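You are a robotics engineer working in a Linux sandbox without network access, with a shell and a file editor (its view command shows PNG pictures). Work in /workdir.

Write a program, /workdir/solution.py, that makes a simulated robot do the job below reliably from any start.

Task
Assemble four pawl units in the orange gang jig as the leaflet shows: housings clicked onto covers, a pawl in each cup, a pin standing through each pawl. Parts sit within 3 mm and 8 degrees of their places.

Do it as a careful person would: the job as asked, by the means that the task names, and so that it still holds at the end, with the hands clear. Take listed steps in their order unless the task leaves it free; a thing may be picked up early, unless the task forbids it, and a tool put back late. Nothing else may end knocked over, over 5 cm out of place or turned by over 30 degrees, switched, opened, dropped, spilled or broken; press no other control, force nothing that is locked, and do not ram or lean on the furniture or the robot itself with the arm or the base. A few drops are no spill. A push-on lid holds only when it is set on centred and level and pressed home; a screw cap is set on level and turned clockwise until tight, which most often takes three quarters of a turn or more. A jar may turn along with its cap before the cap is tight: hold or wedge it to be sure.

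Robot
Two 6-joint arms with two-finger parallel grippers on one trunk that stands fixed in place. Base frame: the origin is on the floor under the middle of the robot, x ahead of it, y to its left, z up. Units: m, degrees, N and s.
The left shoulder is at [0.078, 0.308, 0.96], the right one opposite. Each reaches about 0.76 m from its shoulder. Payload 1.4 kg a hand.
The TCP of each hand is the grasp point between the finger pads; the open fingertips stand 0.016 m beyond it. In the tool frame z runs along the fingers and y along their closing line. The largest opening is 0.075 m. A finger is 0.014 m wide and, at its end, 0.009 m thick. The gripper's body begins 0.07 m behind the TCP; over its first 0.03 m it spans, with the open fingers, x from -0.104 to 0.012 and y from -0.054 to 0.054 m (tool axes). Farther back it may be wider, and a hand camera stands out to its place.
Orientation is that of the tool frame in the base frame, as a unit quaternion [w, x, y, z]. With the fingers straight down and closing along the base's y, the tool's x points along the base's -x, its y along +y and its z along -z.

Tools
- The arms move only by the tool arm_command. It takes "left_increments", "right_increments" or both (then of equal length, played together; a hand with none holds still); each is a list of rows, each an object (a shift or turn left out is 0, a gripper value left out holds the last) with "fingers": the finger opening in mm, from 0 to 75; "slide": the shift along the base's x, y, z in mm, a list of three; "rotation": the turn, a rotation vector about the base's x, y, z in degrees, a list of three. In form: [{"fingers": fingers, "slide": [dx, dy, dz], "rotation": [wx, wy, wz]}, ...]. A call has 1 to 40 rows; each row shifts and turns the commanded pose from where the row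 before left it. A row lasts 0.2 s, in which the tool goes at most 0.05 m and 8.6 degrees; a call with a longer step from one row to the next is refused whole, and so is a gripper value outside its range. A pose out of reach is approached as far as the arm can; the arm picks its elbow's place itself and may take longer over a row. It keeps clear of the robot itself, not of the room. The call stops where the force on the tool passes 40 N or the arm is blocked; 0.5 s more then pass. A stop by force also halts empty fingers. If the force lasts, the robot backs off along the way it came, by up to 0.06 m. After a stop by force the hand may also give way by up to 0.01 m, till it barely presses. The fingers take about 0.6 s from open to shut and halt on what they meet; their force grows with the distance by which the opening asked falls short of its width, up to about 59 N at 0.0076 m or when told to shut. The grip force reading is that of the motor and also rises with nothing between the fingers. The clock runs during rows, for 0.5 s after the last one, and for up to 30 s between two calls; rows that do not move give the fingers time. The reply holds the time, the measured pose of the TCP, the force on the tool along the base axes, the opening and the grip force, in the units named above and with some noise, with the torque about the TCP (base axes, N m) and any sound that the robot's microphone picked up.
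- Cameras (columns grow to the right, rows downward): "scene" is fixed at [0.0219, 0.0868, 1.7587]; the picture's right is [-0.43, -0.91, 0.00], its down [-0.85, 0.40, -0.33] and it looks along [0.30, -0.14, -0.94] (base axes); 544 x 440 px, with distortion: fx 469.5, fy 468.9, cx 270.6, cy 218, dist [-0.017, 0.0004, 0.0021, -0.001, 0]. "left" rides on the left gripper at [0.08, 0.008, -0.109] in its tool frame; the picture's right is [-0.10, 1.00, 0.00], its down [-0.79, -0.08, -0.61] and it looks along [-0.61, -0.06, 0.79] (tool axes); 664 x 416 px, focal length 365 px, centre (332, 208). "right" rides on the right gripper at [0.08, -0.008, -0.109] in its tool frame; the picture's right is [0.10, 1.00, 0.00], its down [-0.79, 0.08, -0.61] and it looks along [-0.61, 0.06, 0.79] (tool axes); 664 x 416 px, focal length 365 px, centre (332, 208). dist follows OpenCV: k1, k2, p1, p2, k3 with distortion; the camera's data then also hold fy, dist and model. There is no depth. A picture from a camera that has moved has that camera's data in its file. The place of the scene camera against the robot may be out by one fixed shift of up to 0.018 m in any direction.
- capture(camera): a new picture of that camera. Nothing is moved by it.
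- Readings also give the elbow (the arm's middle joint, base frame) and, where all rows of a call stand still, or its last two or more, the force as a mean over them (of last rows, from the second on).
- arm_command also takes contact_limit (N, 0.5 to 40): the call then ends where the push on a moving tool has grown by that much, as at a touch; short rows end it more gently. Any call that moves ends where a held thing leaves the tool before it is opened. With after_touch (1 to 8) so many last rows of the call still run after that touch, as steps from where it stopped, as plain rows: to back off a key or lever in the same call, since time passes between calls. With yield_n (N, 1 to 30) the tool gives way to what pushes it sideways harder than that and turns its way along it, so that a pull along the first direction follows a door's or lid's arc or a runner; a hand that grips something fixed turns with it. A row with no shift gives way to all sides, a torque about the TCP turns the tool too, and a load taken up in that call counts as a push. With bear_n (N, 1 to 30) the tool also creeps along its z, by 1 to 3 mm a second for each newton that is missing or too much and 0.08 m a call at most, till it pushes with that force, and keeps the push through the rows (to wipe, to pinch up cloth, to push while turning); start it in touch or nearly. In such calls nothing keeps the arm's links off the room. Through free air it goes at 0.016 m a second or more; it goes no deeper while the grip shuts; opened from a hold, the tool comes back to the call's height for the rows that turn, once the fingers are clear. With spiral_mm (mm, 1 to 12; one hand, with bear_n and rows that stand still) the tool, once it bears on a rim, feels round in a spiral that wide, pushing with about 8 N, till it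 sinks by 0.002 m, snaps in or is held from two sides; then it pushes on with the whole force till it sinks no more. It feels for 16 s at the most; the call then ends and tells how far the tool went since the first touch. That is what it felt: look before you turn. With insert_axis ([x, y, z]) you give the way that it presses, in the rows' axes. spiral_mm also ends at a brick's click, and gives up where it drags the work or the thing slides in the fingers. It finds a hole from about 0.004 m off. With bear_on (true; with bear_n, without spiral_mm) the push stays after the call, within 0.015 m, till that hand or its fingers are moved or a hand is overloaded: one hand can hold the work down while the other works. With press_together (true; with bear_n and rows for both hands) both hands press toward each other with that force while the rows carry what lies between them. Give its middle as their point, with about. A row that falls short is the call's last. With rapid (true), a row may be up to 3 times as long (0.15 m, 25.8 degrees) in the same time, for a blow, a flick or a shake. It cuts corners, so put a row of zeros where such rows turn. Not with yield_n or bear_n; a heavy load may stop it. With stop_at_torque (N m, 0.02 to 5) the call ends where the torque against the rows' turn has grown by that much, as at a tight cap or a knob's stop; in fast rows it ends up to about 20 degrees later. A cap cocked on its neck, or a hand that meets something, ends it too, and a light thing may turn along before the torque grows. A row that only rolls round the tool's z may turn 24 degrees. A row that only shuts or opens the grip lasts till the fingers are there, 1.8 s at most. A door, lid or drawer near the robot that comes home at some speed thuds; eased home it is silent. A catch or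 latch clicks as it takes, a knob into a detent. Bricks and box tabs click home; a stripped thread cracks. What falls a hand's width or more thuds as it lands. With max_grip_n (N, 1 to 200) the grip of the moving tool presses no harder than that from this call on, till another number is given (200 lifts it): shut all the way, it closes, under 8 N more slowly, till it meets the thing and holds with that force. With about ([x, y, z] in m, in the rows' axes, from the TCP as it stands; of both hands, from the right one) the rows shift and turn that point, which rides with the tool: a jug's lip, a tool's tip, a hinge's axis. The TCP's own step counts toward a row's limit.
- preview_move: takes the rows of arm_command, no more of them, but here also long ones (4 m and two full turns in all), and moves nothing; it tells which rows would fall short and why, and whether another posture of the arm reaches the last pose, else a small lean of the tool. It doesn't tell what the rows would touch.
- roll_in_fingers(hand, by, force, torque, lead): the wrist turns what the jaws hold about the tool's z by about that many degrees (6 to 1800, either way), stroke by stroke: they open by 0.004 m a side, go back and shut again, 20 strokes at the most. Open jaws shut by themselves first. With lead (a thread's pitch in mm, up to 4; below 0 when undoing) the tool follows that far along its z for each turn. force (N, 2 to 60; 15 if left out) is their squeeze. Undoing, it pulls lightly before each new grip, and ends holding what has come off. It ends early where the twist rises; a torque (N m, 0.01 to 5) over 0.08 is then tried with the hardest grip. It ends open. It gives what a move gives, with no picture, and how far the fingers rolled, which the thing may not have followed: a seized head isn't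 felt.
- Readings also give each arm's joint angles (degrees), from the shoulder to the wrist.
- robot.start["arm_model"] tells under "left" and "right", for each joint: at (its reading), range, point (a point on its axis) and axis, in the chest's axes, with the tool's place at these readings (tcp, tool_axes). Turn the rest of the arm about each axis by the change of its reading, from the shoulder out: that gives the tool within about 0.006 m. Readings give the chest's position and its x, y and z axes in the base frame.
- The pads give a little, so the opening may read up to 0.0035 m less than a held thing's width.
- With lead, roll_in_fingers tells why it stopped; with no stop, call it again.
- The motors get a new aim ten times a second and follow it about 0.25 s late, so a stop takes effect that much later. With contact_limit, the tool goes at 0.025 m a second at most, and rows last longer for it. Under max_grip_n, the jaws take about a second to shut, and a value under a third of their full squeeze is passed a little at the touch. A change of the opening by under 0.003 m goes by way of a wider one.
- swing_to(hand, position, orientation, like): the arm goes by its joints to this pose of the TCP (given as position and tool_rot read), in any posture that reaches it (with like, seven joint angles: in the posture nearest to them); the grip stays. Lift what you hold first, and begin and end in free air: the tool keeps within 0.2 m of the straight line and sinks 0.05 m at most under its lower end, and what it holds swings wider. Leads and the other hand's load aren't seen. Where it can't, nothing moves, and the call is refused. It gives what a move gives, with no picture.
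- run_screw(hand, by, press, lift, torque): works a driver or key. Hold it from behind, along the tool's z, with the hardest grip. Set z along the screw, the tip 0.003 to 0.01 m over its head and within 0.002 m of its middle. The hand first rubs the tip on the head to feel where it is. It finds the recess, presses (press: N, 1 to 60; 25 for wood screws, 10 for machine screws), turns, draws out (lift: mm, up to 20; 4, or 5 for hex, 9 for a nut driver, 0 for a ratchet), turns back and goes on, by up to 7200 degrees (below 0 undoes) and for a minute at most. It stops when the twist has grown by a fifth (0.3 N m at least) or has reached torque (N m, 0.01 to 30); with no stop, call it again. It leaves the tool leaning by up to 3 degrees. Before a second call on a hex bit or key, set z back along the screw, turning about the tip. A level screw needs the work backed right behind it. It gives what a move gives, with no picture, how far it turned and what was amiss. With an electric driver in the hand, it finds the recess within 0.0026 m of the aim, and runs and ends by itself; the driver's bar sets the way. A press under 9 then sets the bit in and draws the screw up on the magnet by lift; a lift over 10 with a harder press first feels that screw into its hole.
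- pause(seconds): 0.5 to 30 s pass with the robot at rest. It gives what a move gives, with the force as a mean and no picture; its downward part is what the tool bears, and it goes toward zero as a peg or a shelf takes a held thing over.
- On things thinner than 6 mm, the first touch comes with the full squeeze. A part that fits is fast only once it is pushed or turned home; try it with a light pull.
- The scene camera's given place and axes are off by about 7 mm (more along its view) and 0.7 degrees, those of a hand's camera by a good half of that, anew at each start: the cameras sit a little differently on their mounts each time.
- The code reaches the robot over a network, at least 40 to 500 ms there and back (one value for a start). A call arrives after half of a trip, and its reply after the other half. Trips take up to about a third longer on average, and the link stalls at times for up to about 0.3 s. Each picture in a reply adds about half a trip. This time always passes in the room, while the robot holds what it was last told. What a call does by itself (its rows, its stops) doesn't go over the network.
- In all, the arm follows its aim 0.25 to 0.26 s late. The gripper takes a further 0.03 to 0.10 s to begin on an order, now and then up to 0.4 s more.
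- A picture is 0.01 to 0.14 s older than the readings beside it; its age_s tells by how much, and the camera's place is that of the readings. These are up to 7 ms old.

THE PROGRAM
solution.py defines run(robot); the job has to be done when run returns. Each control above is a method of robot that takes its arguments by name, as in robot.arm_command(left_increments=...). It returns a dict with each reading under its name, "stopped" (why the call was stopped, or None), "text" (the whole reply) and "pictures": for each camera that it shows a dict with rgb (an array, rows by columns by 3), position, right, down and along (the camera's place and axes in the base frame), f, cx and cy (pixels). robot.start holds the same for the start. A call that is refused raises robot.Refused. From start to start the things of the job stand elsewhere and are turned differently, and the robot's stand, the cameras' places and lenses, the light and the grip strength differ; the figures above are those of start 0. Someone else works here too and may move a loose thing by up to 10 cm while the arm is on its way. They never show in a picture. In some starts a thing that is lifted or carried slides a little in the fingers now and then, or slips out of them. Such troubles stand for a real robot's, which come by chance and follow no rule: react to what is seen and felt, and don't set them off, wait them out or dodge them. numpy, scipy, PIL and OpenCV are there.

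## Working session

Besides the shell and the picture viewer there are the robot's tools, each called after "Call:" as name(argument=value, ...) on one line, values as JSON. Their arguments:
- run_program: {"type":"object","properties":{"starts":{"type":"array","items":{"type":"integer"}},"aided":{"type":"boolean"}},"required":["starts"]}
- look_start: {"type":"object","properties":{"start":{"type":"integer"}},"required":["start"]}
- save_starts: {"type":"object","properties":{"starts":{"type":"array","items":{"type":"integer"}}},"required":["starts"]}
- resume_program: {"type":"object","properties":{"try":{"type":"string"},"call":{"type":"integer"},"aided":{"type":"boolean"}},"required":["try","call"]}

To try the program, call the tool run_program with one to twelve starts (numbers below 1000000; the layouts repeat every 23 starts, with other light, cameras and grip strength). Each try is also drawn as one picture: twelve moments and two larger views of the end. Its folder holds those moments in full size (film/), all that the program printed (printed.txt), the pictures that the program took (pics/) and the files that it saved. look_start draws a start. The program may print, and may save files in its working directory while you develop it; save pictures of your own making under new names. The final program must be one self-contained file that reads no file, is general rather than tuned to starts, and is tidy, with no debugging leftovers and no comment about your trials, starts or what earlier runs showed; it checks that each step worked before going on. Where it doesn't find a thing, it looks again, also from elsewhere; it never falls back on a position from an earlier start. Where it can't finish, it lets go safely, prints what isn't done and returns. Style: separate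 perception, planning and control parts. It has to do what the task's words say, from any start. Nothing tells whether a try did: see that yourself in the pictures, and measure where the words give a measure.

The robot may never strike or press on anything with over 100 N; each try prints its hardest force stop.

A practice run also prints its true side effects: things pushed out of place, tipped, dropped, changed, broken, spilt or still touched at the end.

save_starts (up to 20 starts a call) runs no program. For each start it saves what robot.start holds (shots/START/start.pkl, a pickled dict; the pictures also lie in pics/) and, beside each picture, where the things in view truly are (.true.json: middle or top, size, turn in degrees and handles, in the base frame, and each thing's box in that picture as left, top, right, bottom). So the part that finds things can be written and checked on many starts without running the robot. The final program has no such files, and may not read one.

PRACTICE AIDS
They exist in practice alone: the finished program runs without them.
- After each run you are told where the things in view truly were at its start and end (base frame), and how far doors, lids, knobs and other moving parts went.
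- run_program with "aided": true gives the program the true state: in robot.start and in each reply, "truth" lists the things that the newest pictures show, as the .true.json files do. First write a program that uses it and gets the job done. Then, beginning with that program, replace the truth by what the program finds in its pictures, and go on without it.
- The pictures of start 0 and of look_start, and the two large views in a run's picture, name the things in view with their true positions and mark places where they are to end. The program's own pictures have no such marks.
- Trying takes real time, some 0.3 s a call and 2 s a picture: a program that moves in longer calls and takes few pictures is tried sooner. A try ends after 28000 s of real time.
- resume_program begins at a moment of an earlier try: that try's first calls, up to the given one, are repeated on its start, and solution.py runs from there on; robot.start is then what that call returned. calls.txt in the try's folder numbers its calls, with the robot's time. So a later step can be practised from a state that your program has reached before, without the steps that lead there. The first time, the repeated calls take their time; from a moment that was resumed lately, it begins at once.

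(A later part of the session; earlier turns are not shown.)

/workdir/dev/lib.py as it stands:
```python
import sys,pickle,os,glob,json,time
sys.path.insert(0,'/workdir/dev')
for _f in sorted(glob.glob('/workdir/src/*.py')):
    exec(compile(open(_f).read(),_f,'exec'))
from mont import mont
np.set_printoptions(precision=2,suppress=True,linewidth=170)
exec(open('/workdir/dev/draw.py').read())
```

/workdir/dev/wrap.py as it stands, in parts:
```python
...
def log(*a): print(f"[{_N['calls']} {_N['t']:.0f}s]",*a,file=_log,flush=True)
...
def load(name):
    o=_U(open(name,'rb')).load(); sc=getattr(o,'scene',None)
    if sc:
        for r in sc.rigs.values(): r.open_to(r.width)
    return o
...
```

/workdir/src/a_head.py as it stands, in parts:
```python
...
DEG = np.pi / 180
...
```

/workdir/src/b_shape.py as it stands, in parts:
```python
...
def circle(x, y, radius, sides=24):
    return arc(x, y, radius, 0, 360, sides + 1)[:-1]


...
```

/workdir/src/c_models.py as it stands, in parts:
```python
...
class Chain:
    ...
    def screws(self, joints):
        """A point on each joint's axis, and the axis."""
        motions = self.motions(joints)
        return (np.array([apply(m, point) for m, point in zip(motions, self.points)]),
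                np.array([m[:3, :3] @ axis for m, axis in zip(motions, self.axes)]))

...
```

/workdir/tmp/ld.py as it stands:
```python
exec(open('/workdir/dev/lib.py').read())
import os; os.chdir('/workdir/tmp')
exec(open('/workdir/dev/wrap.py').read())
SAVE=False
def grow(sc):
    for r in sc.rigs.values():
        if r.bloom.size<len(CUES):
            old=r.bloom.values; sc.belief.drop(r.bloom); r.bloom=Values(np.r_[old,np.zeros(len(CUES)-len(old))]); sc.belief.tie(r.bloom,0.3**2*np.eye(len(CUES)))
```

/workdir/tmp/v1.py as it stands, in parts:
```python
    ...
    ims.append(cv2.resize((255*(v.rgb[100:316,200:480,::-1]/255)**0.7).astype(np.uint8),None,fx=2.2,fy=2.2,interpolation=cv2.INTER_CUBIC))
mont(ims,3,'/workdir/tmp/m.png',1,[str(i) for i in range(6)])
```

```bash
cd /workdir && cat > tmp/rawld.py <<'E'
import pickle,numpy as np
def raw(run):
    out=[]
    with open(f'/workdir/runs/{run}/raw.pkl','rb') as f:
        while True:
            try: out.append(pickle.load(f))
            except EOFError: return out
E
python3 -c "import matplotlib; print(matplotlib.__version__)"; cat > tmp/t5.py <<'E'
exec(open('/workdir/tmp/rawld.py').read())
import cv2,sys
D=raw(sys.argv[1]); D=[d for d in D][int(sys.argv[2]):int(sys.argv[3])]
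q=np.degrees([d['q'] for d in D]); qc=np.degrees([d['qc'] for d in D]); p=np.array([d['read'][:3,3] for d in D]); a=np.array([d['aim'][:3,3] for d in D])
F=np.array([d['F'] for d in D])
print(q[0])
W=1500;H=130; im=np.full((H*9,W,3),255,np.uint8)
def plot(row,series,name):
    lo=min(s.min() for s in series); hi=max(s.max() for s in series)
    for s,c in zip(series,((0,0,255),(255,0,0),(0,160,0))):
        pts=np.c_[np.arange(len(s))*(W-10)/len(s)+5,row*H+H-5-(s-lo)/(hi-lo+1e-9)*(H-10)].astype(np.int32)
        cv2.polylines(im,[pts],False,c,1,cv2.LINE_AA)
        for x in pts: cv2.circle(im,tuple(map(int,x)),2,c,-1)
    cv2.putText(im,f'{name} range {hi-lo:.2f}',(5,row*H+14),0,0.5,(0,0,0)); cv2.line(im,(0,row*H),(W,row*H),(150,150,150))
for j in range(6): plot(j,[qc[:,j],q[:,j]],f'q{j+1}')
for j in range(3): plot(6+j,[a[:,j],p[:,j]],'xyz'[j])
cv2.imwrite('/workdir/tmp/m.png',im)
E
python3 tmp/t5.py 032_start70 2 146
```

```text
[ 20.21496689  63.71684442  45.78196187  52.48730678 102.43440662
  32.38244556]Traceback (most recent call last):
  File "<string>", line 1, in <module>
    import matplotlib; print(matplotlib.__version__)
    ^^^^^^^^^^^^^^^^^
ModuleNotFoundError: No module named 'matplotlib'
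```

View /workdir/tmp/m.png

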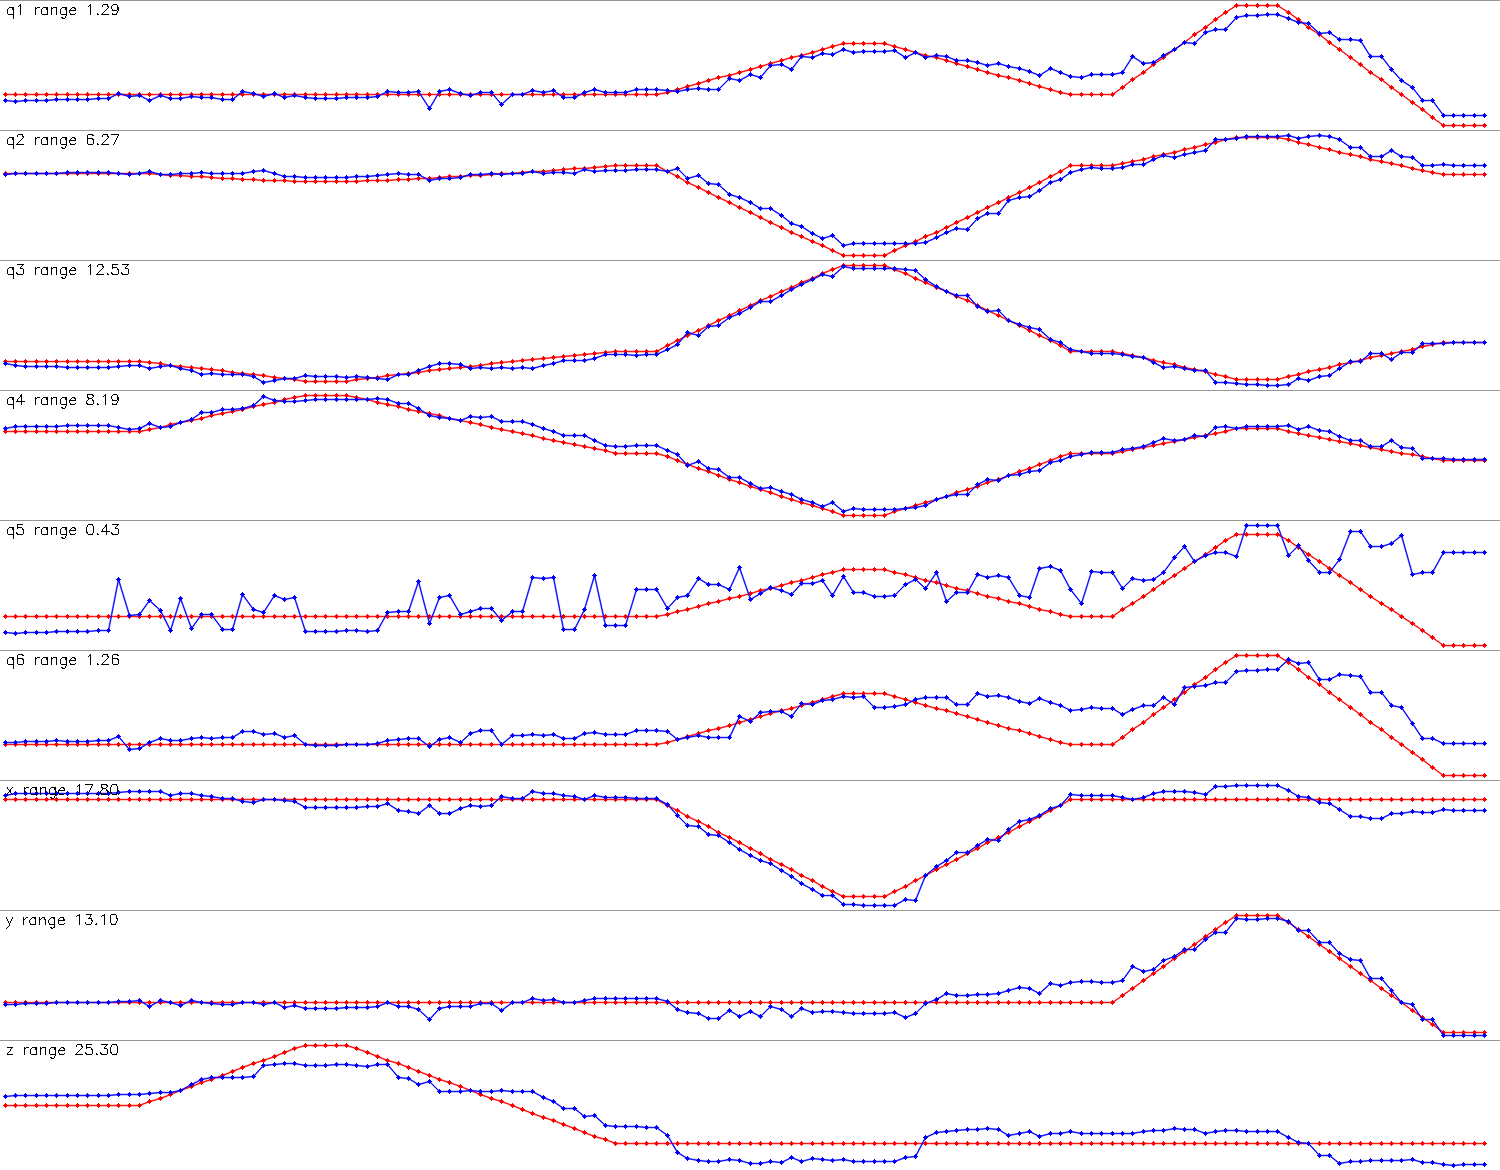

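```bash
cd /workdir && python3 tmp/t5.py 032_start70 148 292; python3 - <<'E'
exec(open('/workdir/tmp/rawld.py').read())
np.set_printoptions(precision=3,suppress=True,linewidth=200)
D=raw('032_start70')
for d in D[8:20]+D[40:54]: print(d['tag'],d['rows'],d['read'][:3,3],np.degrees(d['q']-d['qc']).round(2),d['qa'],d['F'],d['T'])
E
```

```text
[45.77802517 44.3316421  72.08957365 59.55388131 97.17269088 59.68801025]
zero 1 [ 578.1 -123.1  810.8] [-0.05  0.04 -0.57  0.38 -0.05  0.04] [20.2, 63.7, 0.0, 45.7, 52.5, 102.5, 32.3] [-2.3, -2.3, -0.7] [0.02, 0.0, 0.0]
zero 1 [ 578.1 -123.1  810.8] [-0.05  0.04 -0.57  0.38 -0.05  0.04] [20.2, 63.7, 0.0, 45.7, 52.5, 102.5, 32.3] [-1.7, -1.0, 0.2] [0.05, 0.01, 0.01]
zero 1 [ 578.1 -123.1  810.8] [-0.05  0.04 -0.57  0.38 -0.05  0.04] [20.2, 63.7, 0.0, 45.7, 52.5, 102.5, 32.3] [-3.2, -0.8, -0.3] [0.0, 0.0, 0.01]
zero 1 [ 578.1 -123.   810.8] [-0.04  0.06 -0.6   0.4  -0.05  0.05] [20.2, 63.7, 0.0, 45.7, 52.5, 102.5, 32.4] [-2.2, -1.7, -0.2] [0.0, 0.0, 0.03]
zero 1 [ 578.1 -123.   810.8] [-0.04  0.06 -0.6   0.4  -0.05  0.05] [20.2, 63.7, 0.0, 45.7, 52.5, 102.5, 32.4] [-2.2, -0.3, 0.5] [0.02, 0.0, 0.01]
long 15 [ 578.2 -122.9  810.9] [ 0.01  0.   -0.49  0.29  0.13  0.09] [20.2, 63.7, 0.0, 45.7, 52.5, 102.5, 32.4] [-2.7, -1.9, 0.4] [-0.01, 0.02, 0.0]
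long 15 [ 578.3 -122.9  810.9] [-0.02 -0.06 -0.37  0.16  0.   -0.05] [20.2, 63.7, 0.0, 45.6, 52.5, 102.5, 32.4] [-2.7, -1.8, -0.3] [0.03, -0.02, 0.05]
long 15 [ 578.3 -122.8  810.9] [-0.01 -0.04 -0.4   0.17  0.01 -0.04] [20.2, 63.8, 0.0, 45.6, 52.5, 102.5, 32.4] [-1.5, -1.1, 0.3] [0.04, 0.0, 0.04]
up 1 [ 578.3 -123.5  811.1] [-0.07  0.15 -0.65  0.39  0.06  0.03] [20.2, 63.8, 0.0, 45.6, 52.6, 102.5, 32.4] [-6.9, -2.3, -0.2] [0.02, -0.04, -0.02]
up 1 [ 578.3 -122.8  811.3] [-0.01  0.01 -0.24 -0.03  0.02  0.07] [20.2, 63.7, 0.0, 45.6, 52.5, 102.5, 32.4] [-1.3, 0.3, 1.0] [0.0, -0.01, 0.01]
up 1 [ 577.8 -123.1  811.3] [-0.04  0.01 -0.07 -0.08 -0.05  0.05] [20.2, 63.7, 0.0, 45.6, 52.7, 102.5, 32.4] [-1.9, -0.7, 0.1] [0.03, 0.0, 0.0]
up 1 [ 578.  -123.4  811.8] [-0.04  0.12 -0.21 -0.02  0.07  0.05] [20.2, 63.7, 0.0, 45.6, 52.7, 102.5, 32.4] [6.5, 2.4, -0.5] [0.01, 0.0, 0.01]
down 1 [ 575.5 -123.5  814.5] [ 0.02  0.32 -0.03  0.24  0.02  0.06] [20.3, 63.6, 0.0, 44.9, 54.0, 102.5, 32.4] [2.3, 0.9, -0.5] [0.03, 0.07, -0.01]
down 1 [ 575.4 -123.5  814.4] [ 0.02  0.25 -0.07  0.34  0.02  0.06] [20.3, 63.7, 0.0, 44.9, 54.0, 102.5, 32.4] [1.8, 0.4, 0.5] [0.01, 0.02, 0.02]
down 1 [ 575.1 -123.8  813. ] [0.04 0.21 0.15 0.22 0.13 0.07] [20.2, 63.7, 0.0, 45.2, 53.8, 102.5, 32.4] [-3.2, -1.1, -0.8] [0.03, 0.0, 0.04]
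down 1 [ 576.2 -124.9  813.6] [-0.15 -0.11  0.5  -0.14 -0.02 -0.02] [20.1, 63.6, 0.0, 45.3, 53.6, 102.5, 32.4] [8.2, 3.5, 0.6] [0.0, 0.04, 0.01]
down 1 [ 575.1 -123.7  811.7] [ 0.03 -0.05  0.6  -0.13  0.07  0.05] [20.3, 63.7, 0.0, 45.5, 53.4, 102.5, 32.4] [2.2, 1.0, 0.4] [-0.01, 0.02, 0.0]
down 1 [ 575.  -123.5  811.6] [ 0.06 -0.08  0.5   0.01  0.08  0.08] [20.3, 63.7, 0.0, 45.6, 53.4, 102.5, 32.4] [-0.5, -1.0, 0.1] [0.01, 0.01, 0.01]
down 1 [ 575.8 -123.5  811.6] [ 0.01 -0.07  0.32  0.01  0.01  0.02] [20.3, 63.7, 0.0, 45.5, 53.3, 102.5, 32.4] [1.7, 0.2, -0.4] [-0.03, 0.04, 0.01]
down 1 [ 576.3 -123.5  811.9] [-0.01  0.08 -0.23  0.42  0.02  0.12] [20.2, 63.7, 0.0, 45.5, 53.1, 102.5, 32.4] [2.0, 1.1, -0.2] [0.0, 0.05, -0.01]
down 1 [ 576.1 -123.2  811.6] [ 0.03  0.03 -0.24  0.49  0.03  0.15] [20.3, 63.7, 0.0, 45.6, 53.1, 102.5, 32.4] [-1.9, -0.2, 0.6] [0.03, 0.02, 0.03]
down 1 [ 576.2 -123.2  811.7] [ 0.02  0.03 -0.45  0.7   0.03  0.15] [20.3, 63.7, 0.0, 45.6, 53.1, 102.5, 32.4] [-0.6, -0.1, -0.3] [-0.02, 0.06, -0.02]
down 1 [ 577.6 -123.9  811.9] [-0.1  -0.01 -0.54  0.56 -0.01  0.  ] [20.1, 63.7, 0.0, 45.6, 52.9, 102.5, 32.4] [5.6, 1.9, 1.1] [0.01, 0.04, 0.03]
down 1 [ 577.3 -123.   811.7] [ 0.   -0.02 -0.68  0.72  0.02  0.1 ] [20.3, 63.7, 0.0, 45.5, 52.8, 102.5, 32.4] [0.9, 1.3, 0.4] [0.01, 0.02, 0.0]
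down 1 [ 577.3 -123.   811.5] [ 0.   -0.04 -0.76  0.83  0.02  0.1 ] [20.3, 63.7, 0.0, 45.6, 52.8, 102.5, 32.4] [-1.0, -0.2, 0.8] [0.02, 0.01, 0.03]
down 1 [ 578.3 -122.6  811.5] [ 0.04 -0.01 -0.98  0.79  0.14  0.11] [20.3, 63.7, 0.0, 45.6, 52.6, 102.5, 32.4] [0.4, 0.9, 0.4] [-0.02, 0.02, 0.02]
```

View /workdir/tmp/m.png

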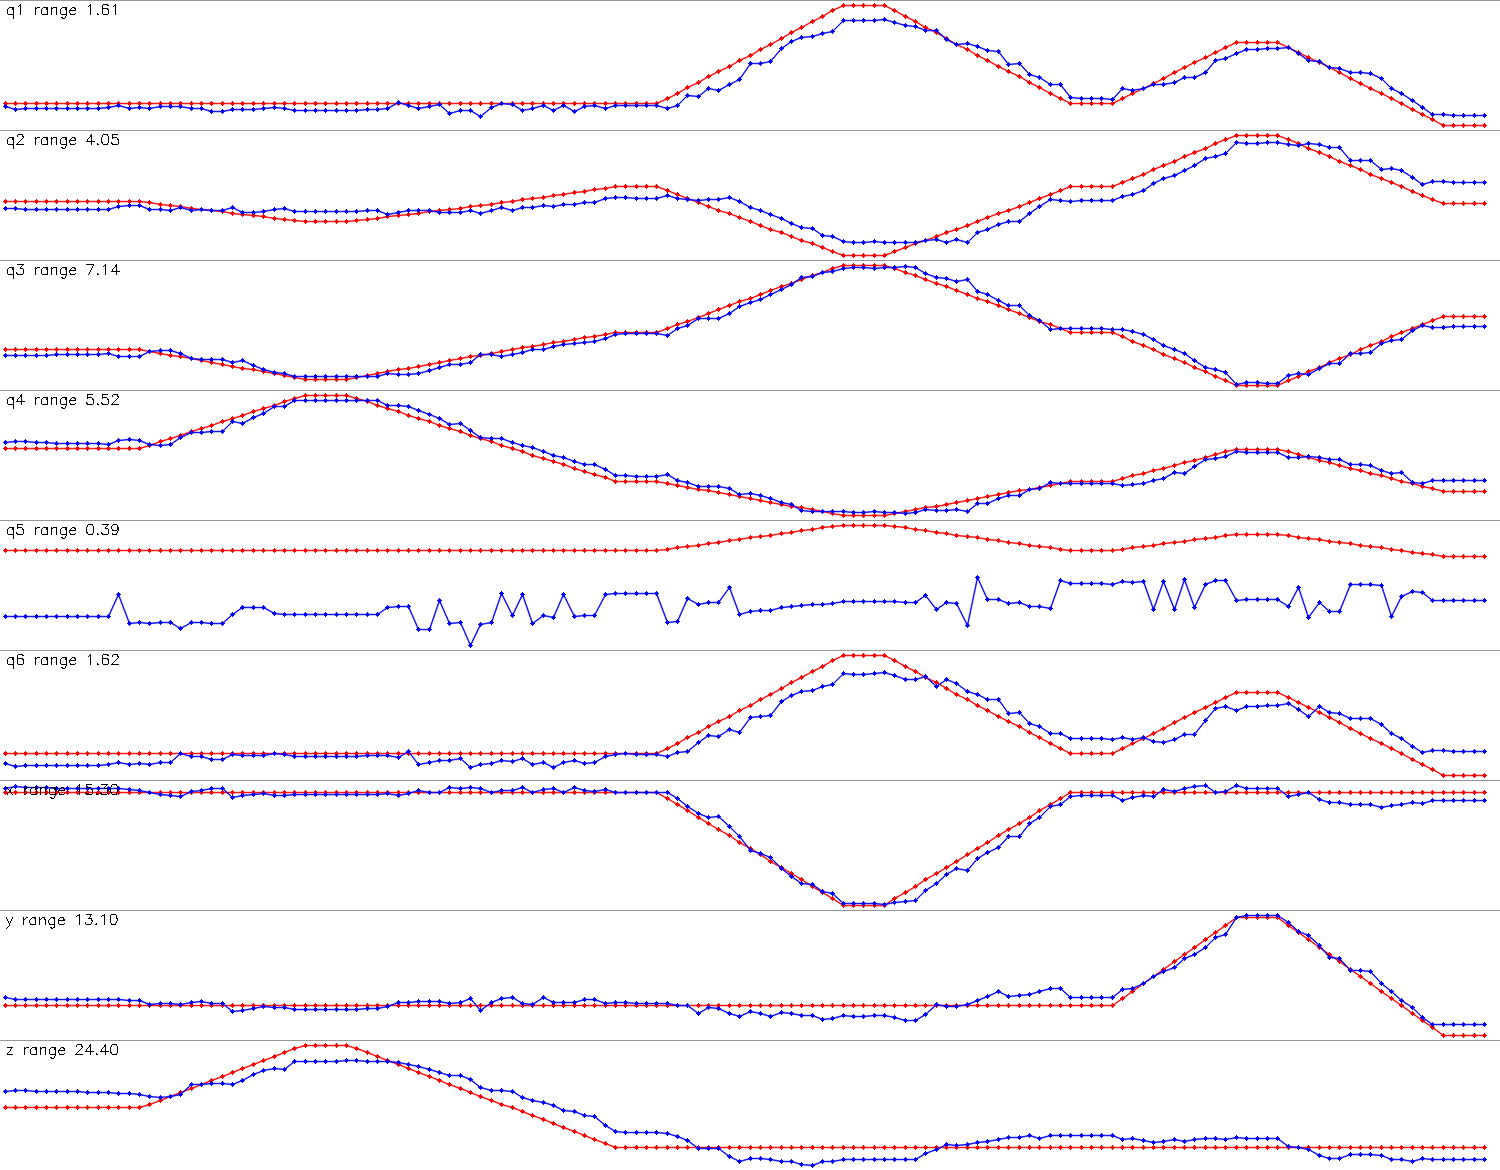

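```bash
cd /workdir && grep " J " runs/025_start12/log.txt | cut -c1-170; cat > tmp/t6.py <<'E'
exec(open('/workdir/tmp/ld.py').read())
exec(open('/workdir/tmp/rawld.py').read())
J=load('/workdir/runs/028_start70/state.pkl'); ch=J.scene.rigs['right'].chain
D=raw('032_start70')
for part in (D[3:146],D[149:]):
    qa=np.array([np.delete(d['qa'],2) for d in part]); qc=np.degrees([d['qc'] for d in part]); q=np.degrees([d['q'] for d in part])
    print('qa-q',(qa-q).mean(0),(qa-q).std(0))
    tau=[]
    for d in part:
        pts,ax=ch.screws(d['q']); p=d['read'][:3,3]
        tau.append((np.cross(ax,(p-pts)/1000)@np.array(d['F']))+ax@np.array(d['T']))
    tau=np.array(tau); e=qc-qa; res=[]
    z=np.array([d['tag']=='zero' for d in part])
    print('noise on zero rows',np.diff(tau,axis=0)[z[1:]].std(0)/2**.5)
    for j in range(6):
        A=np.c_[e[:,j],np.ones(len(e))]; c=np.linalg.lstsq(A[~z],tau[~z,j],rcond=None)[0]; r=tau[:,j]-A@c; res.append(r[~z])
        print(j,'kp Nm/deg',c.round(3),'res Nm',r[~z].std().round(3),'deg',(r[~z].std()/c[0]).round(3),'tau range',np.percentile(tau[:,j],[3,97]).round(2),'e',np.percentile(e[:,j],[3,97]).round(2),'ac',np.corrcoef(r[~z][1:],r[~z][:-1])[0,1].round(2))
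    print(np.corrcoef(res).round(2))
E
python3 tmp/t6.py
```

```text
[617 1052s] J plain fingers dz [-3.5  0.3  0.4 -0.4  0.2  0.1 -2.   1.8] dxy [2.  0.3 0.6 0.1 0.2 0.  1.1 0.4]
[625 1059s] J plain slide dz [ 0.1  0.4 -0.2 -1.2  0.2 -0.1  0.   0. ] dxy [1.8 0.2 0.  0.3 0.3 0.1 0.  0. ]
[633 1068s] J grip fingers dz [-1.6  0.7 -0.   0.1  0.1 -0.1 -0.  -0.1] dxy [1.7 0.5 0.3 0.2 0.2 0.  0.1 0. ]
[641 1075s] J grip slide dz [-1.  -0.1 -0.  -2.3  0.6  1.2  1.1 -0.2] dxy [0.7 0.  0.1 1.  0.4 0.8 0.7 0.3]
[649 1094s] J zeros fingers dz [ 1.7 -0.1 -0.7  0.1  0.7  0.1  0.2 -0.2] dxy [0.3 0.  0.9 0.1 0.5 0.1 0.3 0.2]
[657 1109s] J zeros slide dz [-0.  -1.9 -0.  -0.1  0.1  0.   0.9  0. ] dxy [0.2 0.9 0.1 0.  0.1 0.  0.2 0. ]
[665 1120s] J contact fingers dz [-0.3  0.1  0.3  0.  -0.   0.   0.8  0.1] dxy [0.4 0.1 0.2 0.2 0.1 0.1 0.3 0.1]
[673 1127s] J contact slide dz [-0.1 -2.2  0.2 -0.1  0.3  0.   0.   0.4] dxy [0.  1.  0.1 0.3 0.1 0.2 0.  0.5]
[681 1137s] J rapid fingers dz [ 0.2 -1.   0.4  0.4  1.2 -0.  -0.1 -0. ] dxy [0.4 0.6 0.6 0.1 1.2 0.2 0.3 0. ]
[689 1145s] J rapid slide dz [ 0.  -0.1  0.  -0.5  0.   0.   0.3  0. ] dxy [0.  0.  0.  0.4 0.1 0.  0.2 0. ]
[697 1155s] J yield fingers dz [ 0.5 -1.1  0.9  0.3  0.  -0.1 -1.   0.4] dxy [1.  1.  0.6 0.2 0.1 0.1 0.9 0. ]
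[705 1162s] J yield slide dz [-0.1 -0.1  0.2 -0.1  0.   0.7 -0.1  0. ] dxy [0.1 0.  0.1 0.2 0.1 0.6 0.1 0. ]
[713 1175s] J torque fingers dz [ 0.2 -0.1 -0.1 -1.3  1.4  0.   0.   0. ] dxy [0.2 0.1 0.1 0.9 0.4 0.1 0.  0.1]
[721 1182s] J torque slide dz [-0.2  0.1 -0.3  0.  -0.2  0.1  0.5 -0.1] dxy [0.1 0.  0.2 0.  0.  0.  0.6 0.1]
qa-q [-0.03 -0.03  0.07 -0.06 -0.01 -0.03] [0.03 0.09 0.17 0.14 0.06 0.05]
noise on zero rows [0.38 0.29 0.33 0.27 0.12 0.04]
0 kp Nm/deg [-0.15 -0.  ] res Nm 0.291 deg -1.921 tau range [-0.61  0.54] e [-0.2   0.18] ac 0.09
1 kp Nm/deg [0.64 0.03] res Nm 0.55 deg 0.86 tau range [-1.1   0.91] e [-0.67  0.43] ac 0.26
2 kp Nm/deg [-0.87  0.07] res Nm 0.989 deg -1.137 tau range [-2.17  1.53] e [-0.41  0.61] ac 0.37
3 kp Nm/deg [1.48 0.19] res Nm 0.839 deg 0.568 tau range [-1.95  1.37] e [-0.54  0.23] ac 0.26
4 kp Nm/deg [ 0.25 -0.01] res Nm 0.086 deg 0.342 tau range [-0.19  0.18] e [-0.3   0.08] ac 0.14
5 kp Nm/deg [0.05 0.  ] res Nm 0.1 deg 1.891 tau range [-0.15  0.19] e [-0.35  0.2 ] ac 0.41
[[ 1.   -0.31 -0.32 -0.28 -0.96  0.48]
 [-0.31  1.    0.82  0.7   0.33 -0.74]
 [-0.32  0.82  1.    0.95  0.34 -0.93]
 [-0.28  0.7   0.95  1.    0.3  -0.89]
 [-0.96  0.33  0.34  0.3   1.   -0.49]
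 [ 0.48 -0.74 -0.93 -0.89 -0.49  1.  ]]
qa-q [-0.05 -0.02  0.08 -0.04 -0.03 -0.05] [0.03 0.06 0.09 0.09 0.04 0.06]
noise on zero rows [0.19 0.21 0.26 0.2  0.07 0.04]
0 kp Nm/deg [ 0.01 -0.06] res Nm 0.191 deg 38.373 tau range [-0.44  0.31] e [-0.11  0.27] ac 0.05
1 kp Nm/deg [ 0.3  -0.07] res Nm 0.354 deg 1.184 tau range [-0.58  0.6 ] e [-0.61  0.56] ac 0.49
2 kp Nm/deg [-1.35 -0.16] res Nm 0.548 deg -0.405 tau range [-1.32  1.06] e [-0.63  0.44] ac 0.16
3 kp Nm/deg [ 1.09 -0.04] res Nm 0.445 deg 0.408 tau range [-0.89  0.85] e [-0.36  0.43] ac 0.25
4 kp Nm/deg [ 0.3  -0.06] res Nm 0.075 deg 0.248 tau range [-0.15  0.14] e [0.17 0.29] ac -0.01
5 kp Nm/deg [0.03 0.  ] res Nm 0.082 deg 2.809 tau range [-0.13  0.16] e [-0.2   0.36] ac 0.3
[[ 1.   -0.03  0.06  0.15 -0.95 -0.07]
 [-0.03  1.    0.63  0.39  0.14 -0.55]
 [ 0.06  0.63  1.    0.92  0.08 -0.75]
 [ 0.15  0.39  0.92  1.   -0.01 -0.8 ]
 [-0.95  0.14  0.08 -0.01  1.   -0.07]
 [-0.07 -0.55 -0.75 -0.8  -0.07  1.  ]]
```

```bash
cd /workdir && cat > tmp/t6.py <<'E'
exec(open('/workdir/tmp/ld.py').read())
exec(open('/workdir/tmp/rawld.py').read())
from scipy.optimize import minimize
J=load('/workdir/runs/028_start70/state.pkl'); ch=J.scene.rigs['right'].chain
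D=raw('032_start70')
def fuse(part):
    qa=np.array([np.delete(d['qa'],2) for d in part])*DEG; q=np.array([d['q'] for d in part]); qa-=(qa-q).mean(0); out=[]
    for d,a in zip(part,qa):
        pts,ax=ch.screws(d['q']); p=d['read'][:3,3]; Jp=np.cross(ax,p-pts).T; Jr=ax.T
        A=np.r_[Jp/0.04,Jr/(0.035*DEG),np.eye(6)/(0.03*DEG)]; out.append(d['q']+np.linalg.lstsq(A,np.r_[np.zeros(6),(a-d['q'])/(0.03*DEG)],rcond=None)[0])
    return np.degrees(out)
rng=np.random.default_rng(0); N=rng.standard_normal(400); N=np.sort(np.r_[N,-N])
for part in (D[3:146],D[149:]):
    q=fuse(part); qc=np.degrees([d['qc'] for d in part]); m=np.array([d['tag'] not in('zero','long') for d in part])[1:]
    ns=[]
    for j in range(6):
        q0,q1,c=q[:-1,j][m],q[1:,j][m],qc[1:,j][m]
        def nll(x):
            t=c[:,None]+x[0]+abs(x[2])*N; pred=np.clip(q0[:,None],t-abs(x[1]),t+abs(x[1]))
            return -np.log(np.exp(-0.5*((pred-q1[:,None])/0.03)**2).mean(1)+1e-4).sum()
        r=minimize(nll,[np.mean(q1-c),0.3,0.15],method='Nelder-Mead'); b,f,s=r.x
        mv=np.abs(q1-q0)>0.07; n=np.where(mv,q1+np.sign(q1-q0)*abs(f)-c-b,np.nan); ns.append(n)
        print(j+1,'bias %.2f fric %.2f sigma %.3f'%tuple(r.x),'moved',mv.sum())
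    ns=np.array(ns)
    for a in range(6): print([round(float(np.corrcoef(ns[a][k],ns[b][k])[0,1]),2) if (k:=np.isfinite(ns[a]+ns[b])).sum()>8 else None for b in range(6)])
    F=np.array([d['F'] for d in part])[1:][m]
    for j in range(4):
        k=np.isfinite(ns[j]); print('corr n,F',j+1,[round(float(np.corrcoef(ns[j][k],F[k,a])[0,1]),2) for a in range(3)])
    print(np.c_[q[1:,1:4]-q[:-1,1:4],qc[1:,1:4]-q[1:,1:4],[d['F'] for d in part[1:]]][33:85].round(2)) if part[0] is D[149] else 0
E
python3 tmp/t6.py
```

```text
1 bias 0.03 fric 0.13 sigma 0.084 moved 22
2 bias 0.14 fric 0.44 sigma 0.166 moved 41
3 bias -0.10 fric 0.35 sigma 0.314 moved 61
4 bias 0.19 fric 0.24 sigma 0.172 moved 68
5 bias 0.05 fric 0.41 sigma 0.032 moved 1
6 bias 0.15 fric 0.23 sigma 0.063 moved 13
[1.0, 0.67, -0.32, 0.12, None, 0.94]
[0.67, 1.0, -0.69, 0.63, None, 0.47]
[-0.32, -0.69, 1.0, -0.88, None, -0.22]
[0.12, 0.63, -0.88, 1.0, None, 0.37]
[None, None, None, None, None, None]
[0.94, 0.47, -0.22, 0.37, None, 1.0]
corr n,F 1 [-0.35, -0.45, -0.18]
corr n,F 2 [-0.34, -0.39, 0.09]
corr n,F 3 [0.37, 0.42, -0.12]
corr n,F 4 [-0.34, -0.37, 0.15]
1 bias -0.04 fric 0.14 sigma 0.083 moved 33
2 bias 0.05 fric 0.48 sigma 0.083 moved 38
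3 bias 0.03 fric 0.34 sigma 0.182 moved 64
4 bias 0.01 fric 0.28 sigma 0.126 moved 61
5 bias -0.23 fric 0.38 sigma 0.086 moved 0
6 bias -0.01 fric 0.21 sigma 0.059 moved 27
[1.0, 0.51, -0.2, 0.09, None, 0.95]
[0.51, 1.0, -0.45, 0.34, None, -0.19]
[-0.2, -0.45, 1.0, -0.78, None, 0.04]
[0.09, 0.34, -0.78, 1.0, None, -0.43]
[None, None, None, None, None, None]
[0.95, -0.19, 0.04, -0.43, None, 1.0]
corr n,F 1 [-0.18, -0.29, -0.06]
corr n,F 2 [-0.49, -0.51, 0.02]
corr n,F 3 [0.27, 0.19, 0.28]
corr n,F 4 [-0.27, -0.15, -0.31]
[[-0.    0.03 -0.05 -0.22 -0.03  0.04 -0.2   0.   -1.1 ]
 [ 0.    0.    0.   -0.18  0.08 -0.12 -0.2  -0.6   0.9 ]
 [ 0.01 -0.   -0.06 -0.15  0.2  -0.22 -0.7   0.3   0.8 ]
 [-0.04  0.09 -0.12 -0.07  0.23 -0.25  3.5   3.9  -0.3 ]
 [ 0.07  0.   -0.08 -0.1   0.34 -0.33  1.2  -0.3  -0.9 ]
 [ 0.03  0.01 -0.12 -0.09  0.44 -0.37  0.3   0.4  -0.2 ]
 [-0.02  0.2  -0.18 -0.02  0.35 -0.34  0.    0.1  -0.3 ]
 [ 0.01  0.1  -0.12  0.01  0.36 -0.37  1.1   0.2  -0.2 ]
 [ 0.03  0.13 -0.24  0.02  0.34 -0.28 -0.8   0.    1.  ]
 [-0.04  0.02 -0.    0.11  0.43 -0.43  0.3   0.4   0.8 ]
 [ 0.05  0.14 -0.29  0.1   0.4  -0.3   0.7   0.8   1.2 ]
 [-0.09  0.51 -0.33  0.24 -0.   -0.11  2.8   3.3  -0.2 ]
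 [ 0.07  0.02 -0.11  0.21  0.08 -0.16 -0.1   0.    0.8 ]
 [ 0.04 -0.04 -0.09  0.22  0.23 -0.21 -0.2  -1.3   0.1 ]
 [-0.07  0.15 -0.17  0.34  0.19 -0.2   4.    4.1   0.5 ]
 [ 0.03  0.25 -0.25  0.36  0.05 -0.1   2.8   2.6   1.1 ]
 [ 0.06  0.04  0.04  0.34  0.11 -0.29 -1.1  -0.7   0.8 ]
 [ 0.04 -0.   -0.21  0.35  0.22 -0.22  0.3  -0.4   0.6 ]
 [-0.    0.16 -0.15  0.4   0.16 -0.23  0.7   0.8   0.3 ]
 [ 0.05  0.15 -0.12  0.4   0.11 -0.26  0.7  -0.6   0.7 ]
 [ 0.03  0.01 -0.12  0.42  0.2  -0.29  0.    0.3   1.2 ]
 [ 0.01  0.17 -0.22  0.46  0.13 -0.23  0.8   0.4   0.3 ]
 [ 0.01  0.01 -0.    0.5   0.22 -0.37  0.3   1.    0.5 ]
 [ 0.23  0.01 -0.08  0.31  0.3  -0.44 -0.8  -1.    0.6 ]
 [-0.    0.3  -0.34  0.37  0.1  -0.25  0.6   0.9   0.8 ]
 [ 0.01  0.01 -0.    0.36  0.09 -0.25  0.    0.1   0.1 ]
 [ 0.01 -0.02  0.03  0.35  0.11 -0.28 -0.6  -0.4   0.5 ]
 [-0.01  0.04 -0.04  0.36  0.06 -0.24  0.6   0.6   0.  ]
 [ 0.    0.    0.    0.36  0.06 -0.24  1.5  -1.    0.7 ]
 [ 0.02 -0.01  0.    0.21  0.3  -0.33  1.2   0.1   0.2 ]
 [-0.03  0.25 -0.15  0.11  0.28 -0.27  1.    0.9   0.3 ]
 [-0.01  0.21 -0.09 -0.01  0.31 -0.27  1.3   0.5   0.2 ]
 [-0.02  0.38 -0.18 -0.12  0.16 -0.18  2.4   2.9   0.9 ]
 [ 0.03 -0.03  0.01 -0.29  0.42 -0.28  0.2   1.5   1.1 ]
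 [-0.02  0.02 -0.02 -0.4   0.62 -0.35  1.3   0.7  -0.1 ]
 [-0.    0.39 -0.18 -0.52  0.45 -0.26  0.2   0.8   0.4 ]
 [-0.09  0.41 -0.21 -0.56  0.27 -0.14  2.2   1.7   0.3 ]
 [-0.17  0.14  0.07 -0.51  0.35 -0.3   1.4   1.2  -0.1 ]
 [-0.15  0.27 -0.15 -0.5   0.3  -0.24  1.9   1.6  -0.1 ]
 [-0.13  0.25 -0.13 -0.5   0.28 -0.19  1.6   0.8   0.5 ]
 [-0.03  0.18 -0.04 -0.59  0.32 -0.24  1.1   0.8   0.2 ]
 [-0.23  0.38 -0.19 -0.49  0.16 -0.13  2.2   1.5   0.6 ]
 [-0.14  0.4  -0.24 -0.48 -0.02  0.02  2.2   0.8   0.  ]
 [ 0.03 -0.03  0.04 -0.63  0.23 -0.1   1.6   1.4   0.4 ]
 [-0.27  0.31 -0.05 -0.49  0.13 -0.14  2.    1.3   0.4 ]
 [-0.    0.01  0.01 -0.61  0.34 -0.22  1.3   0.8   0.2 ]
 [-0.26  0.34 -0.14 -0.47  0.21 -0.16  2.1   0.9   0.2 ]
 [-0.    0.01  0.01 -0.46  0.21 -0.17  1.5   2.    0.5 ]
 [ 0.    0.    0.   -0.46  0.21 -0.17  2.    1.8   0.2 ]
 [ 0.   -0.01 -0.01 -0.47  0.21 -0.16  1.6   0.4  -0.4 ]
 [-0.    0.01  0.01 -0.46  0.21 -0.17  1.9   1.2  -0.7 ]
 [-0.    0.    0.   -0.34 -0.01 -0.09  2.1   1.4   0.3 ]]
```

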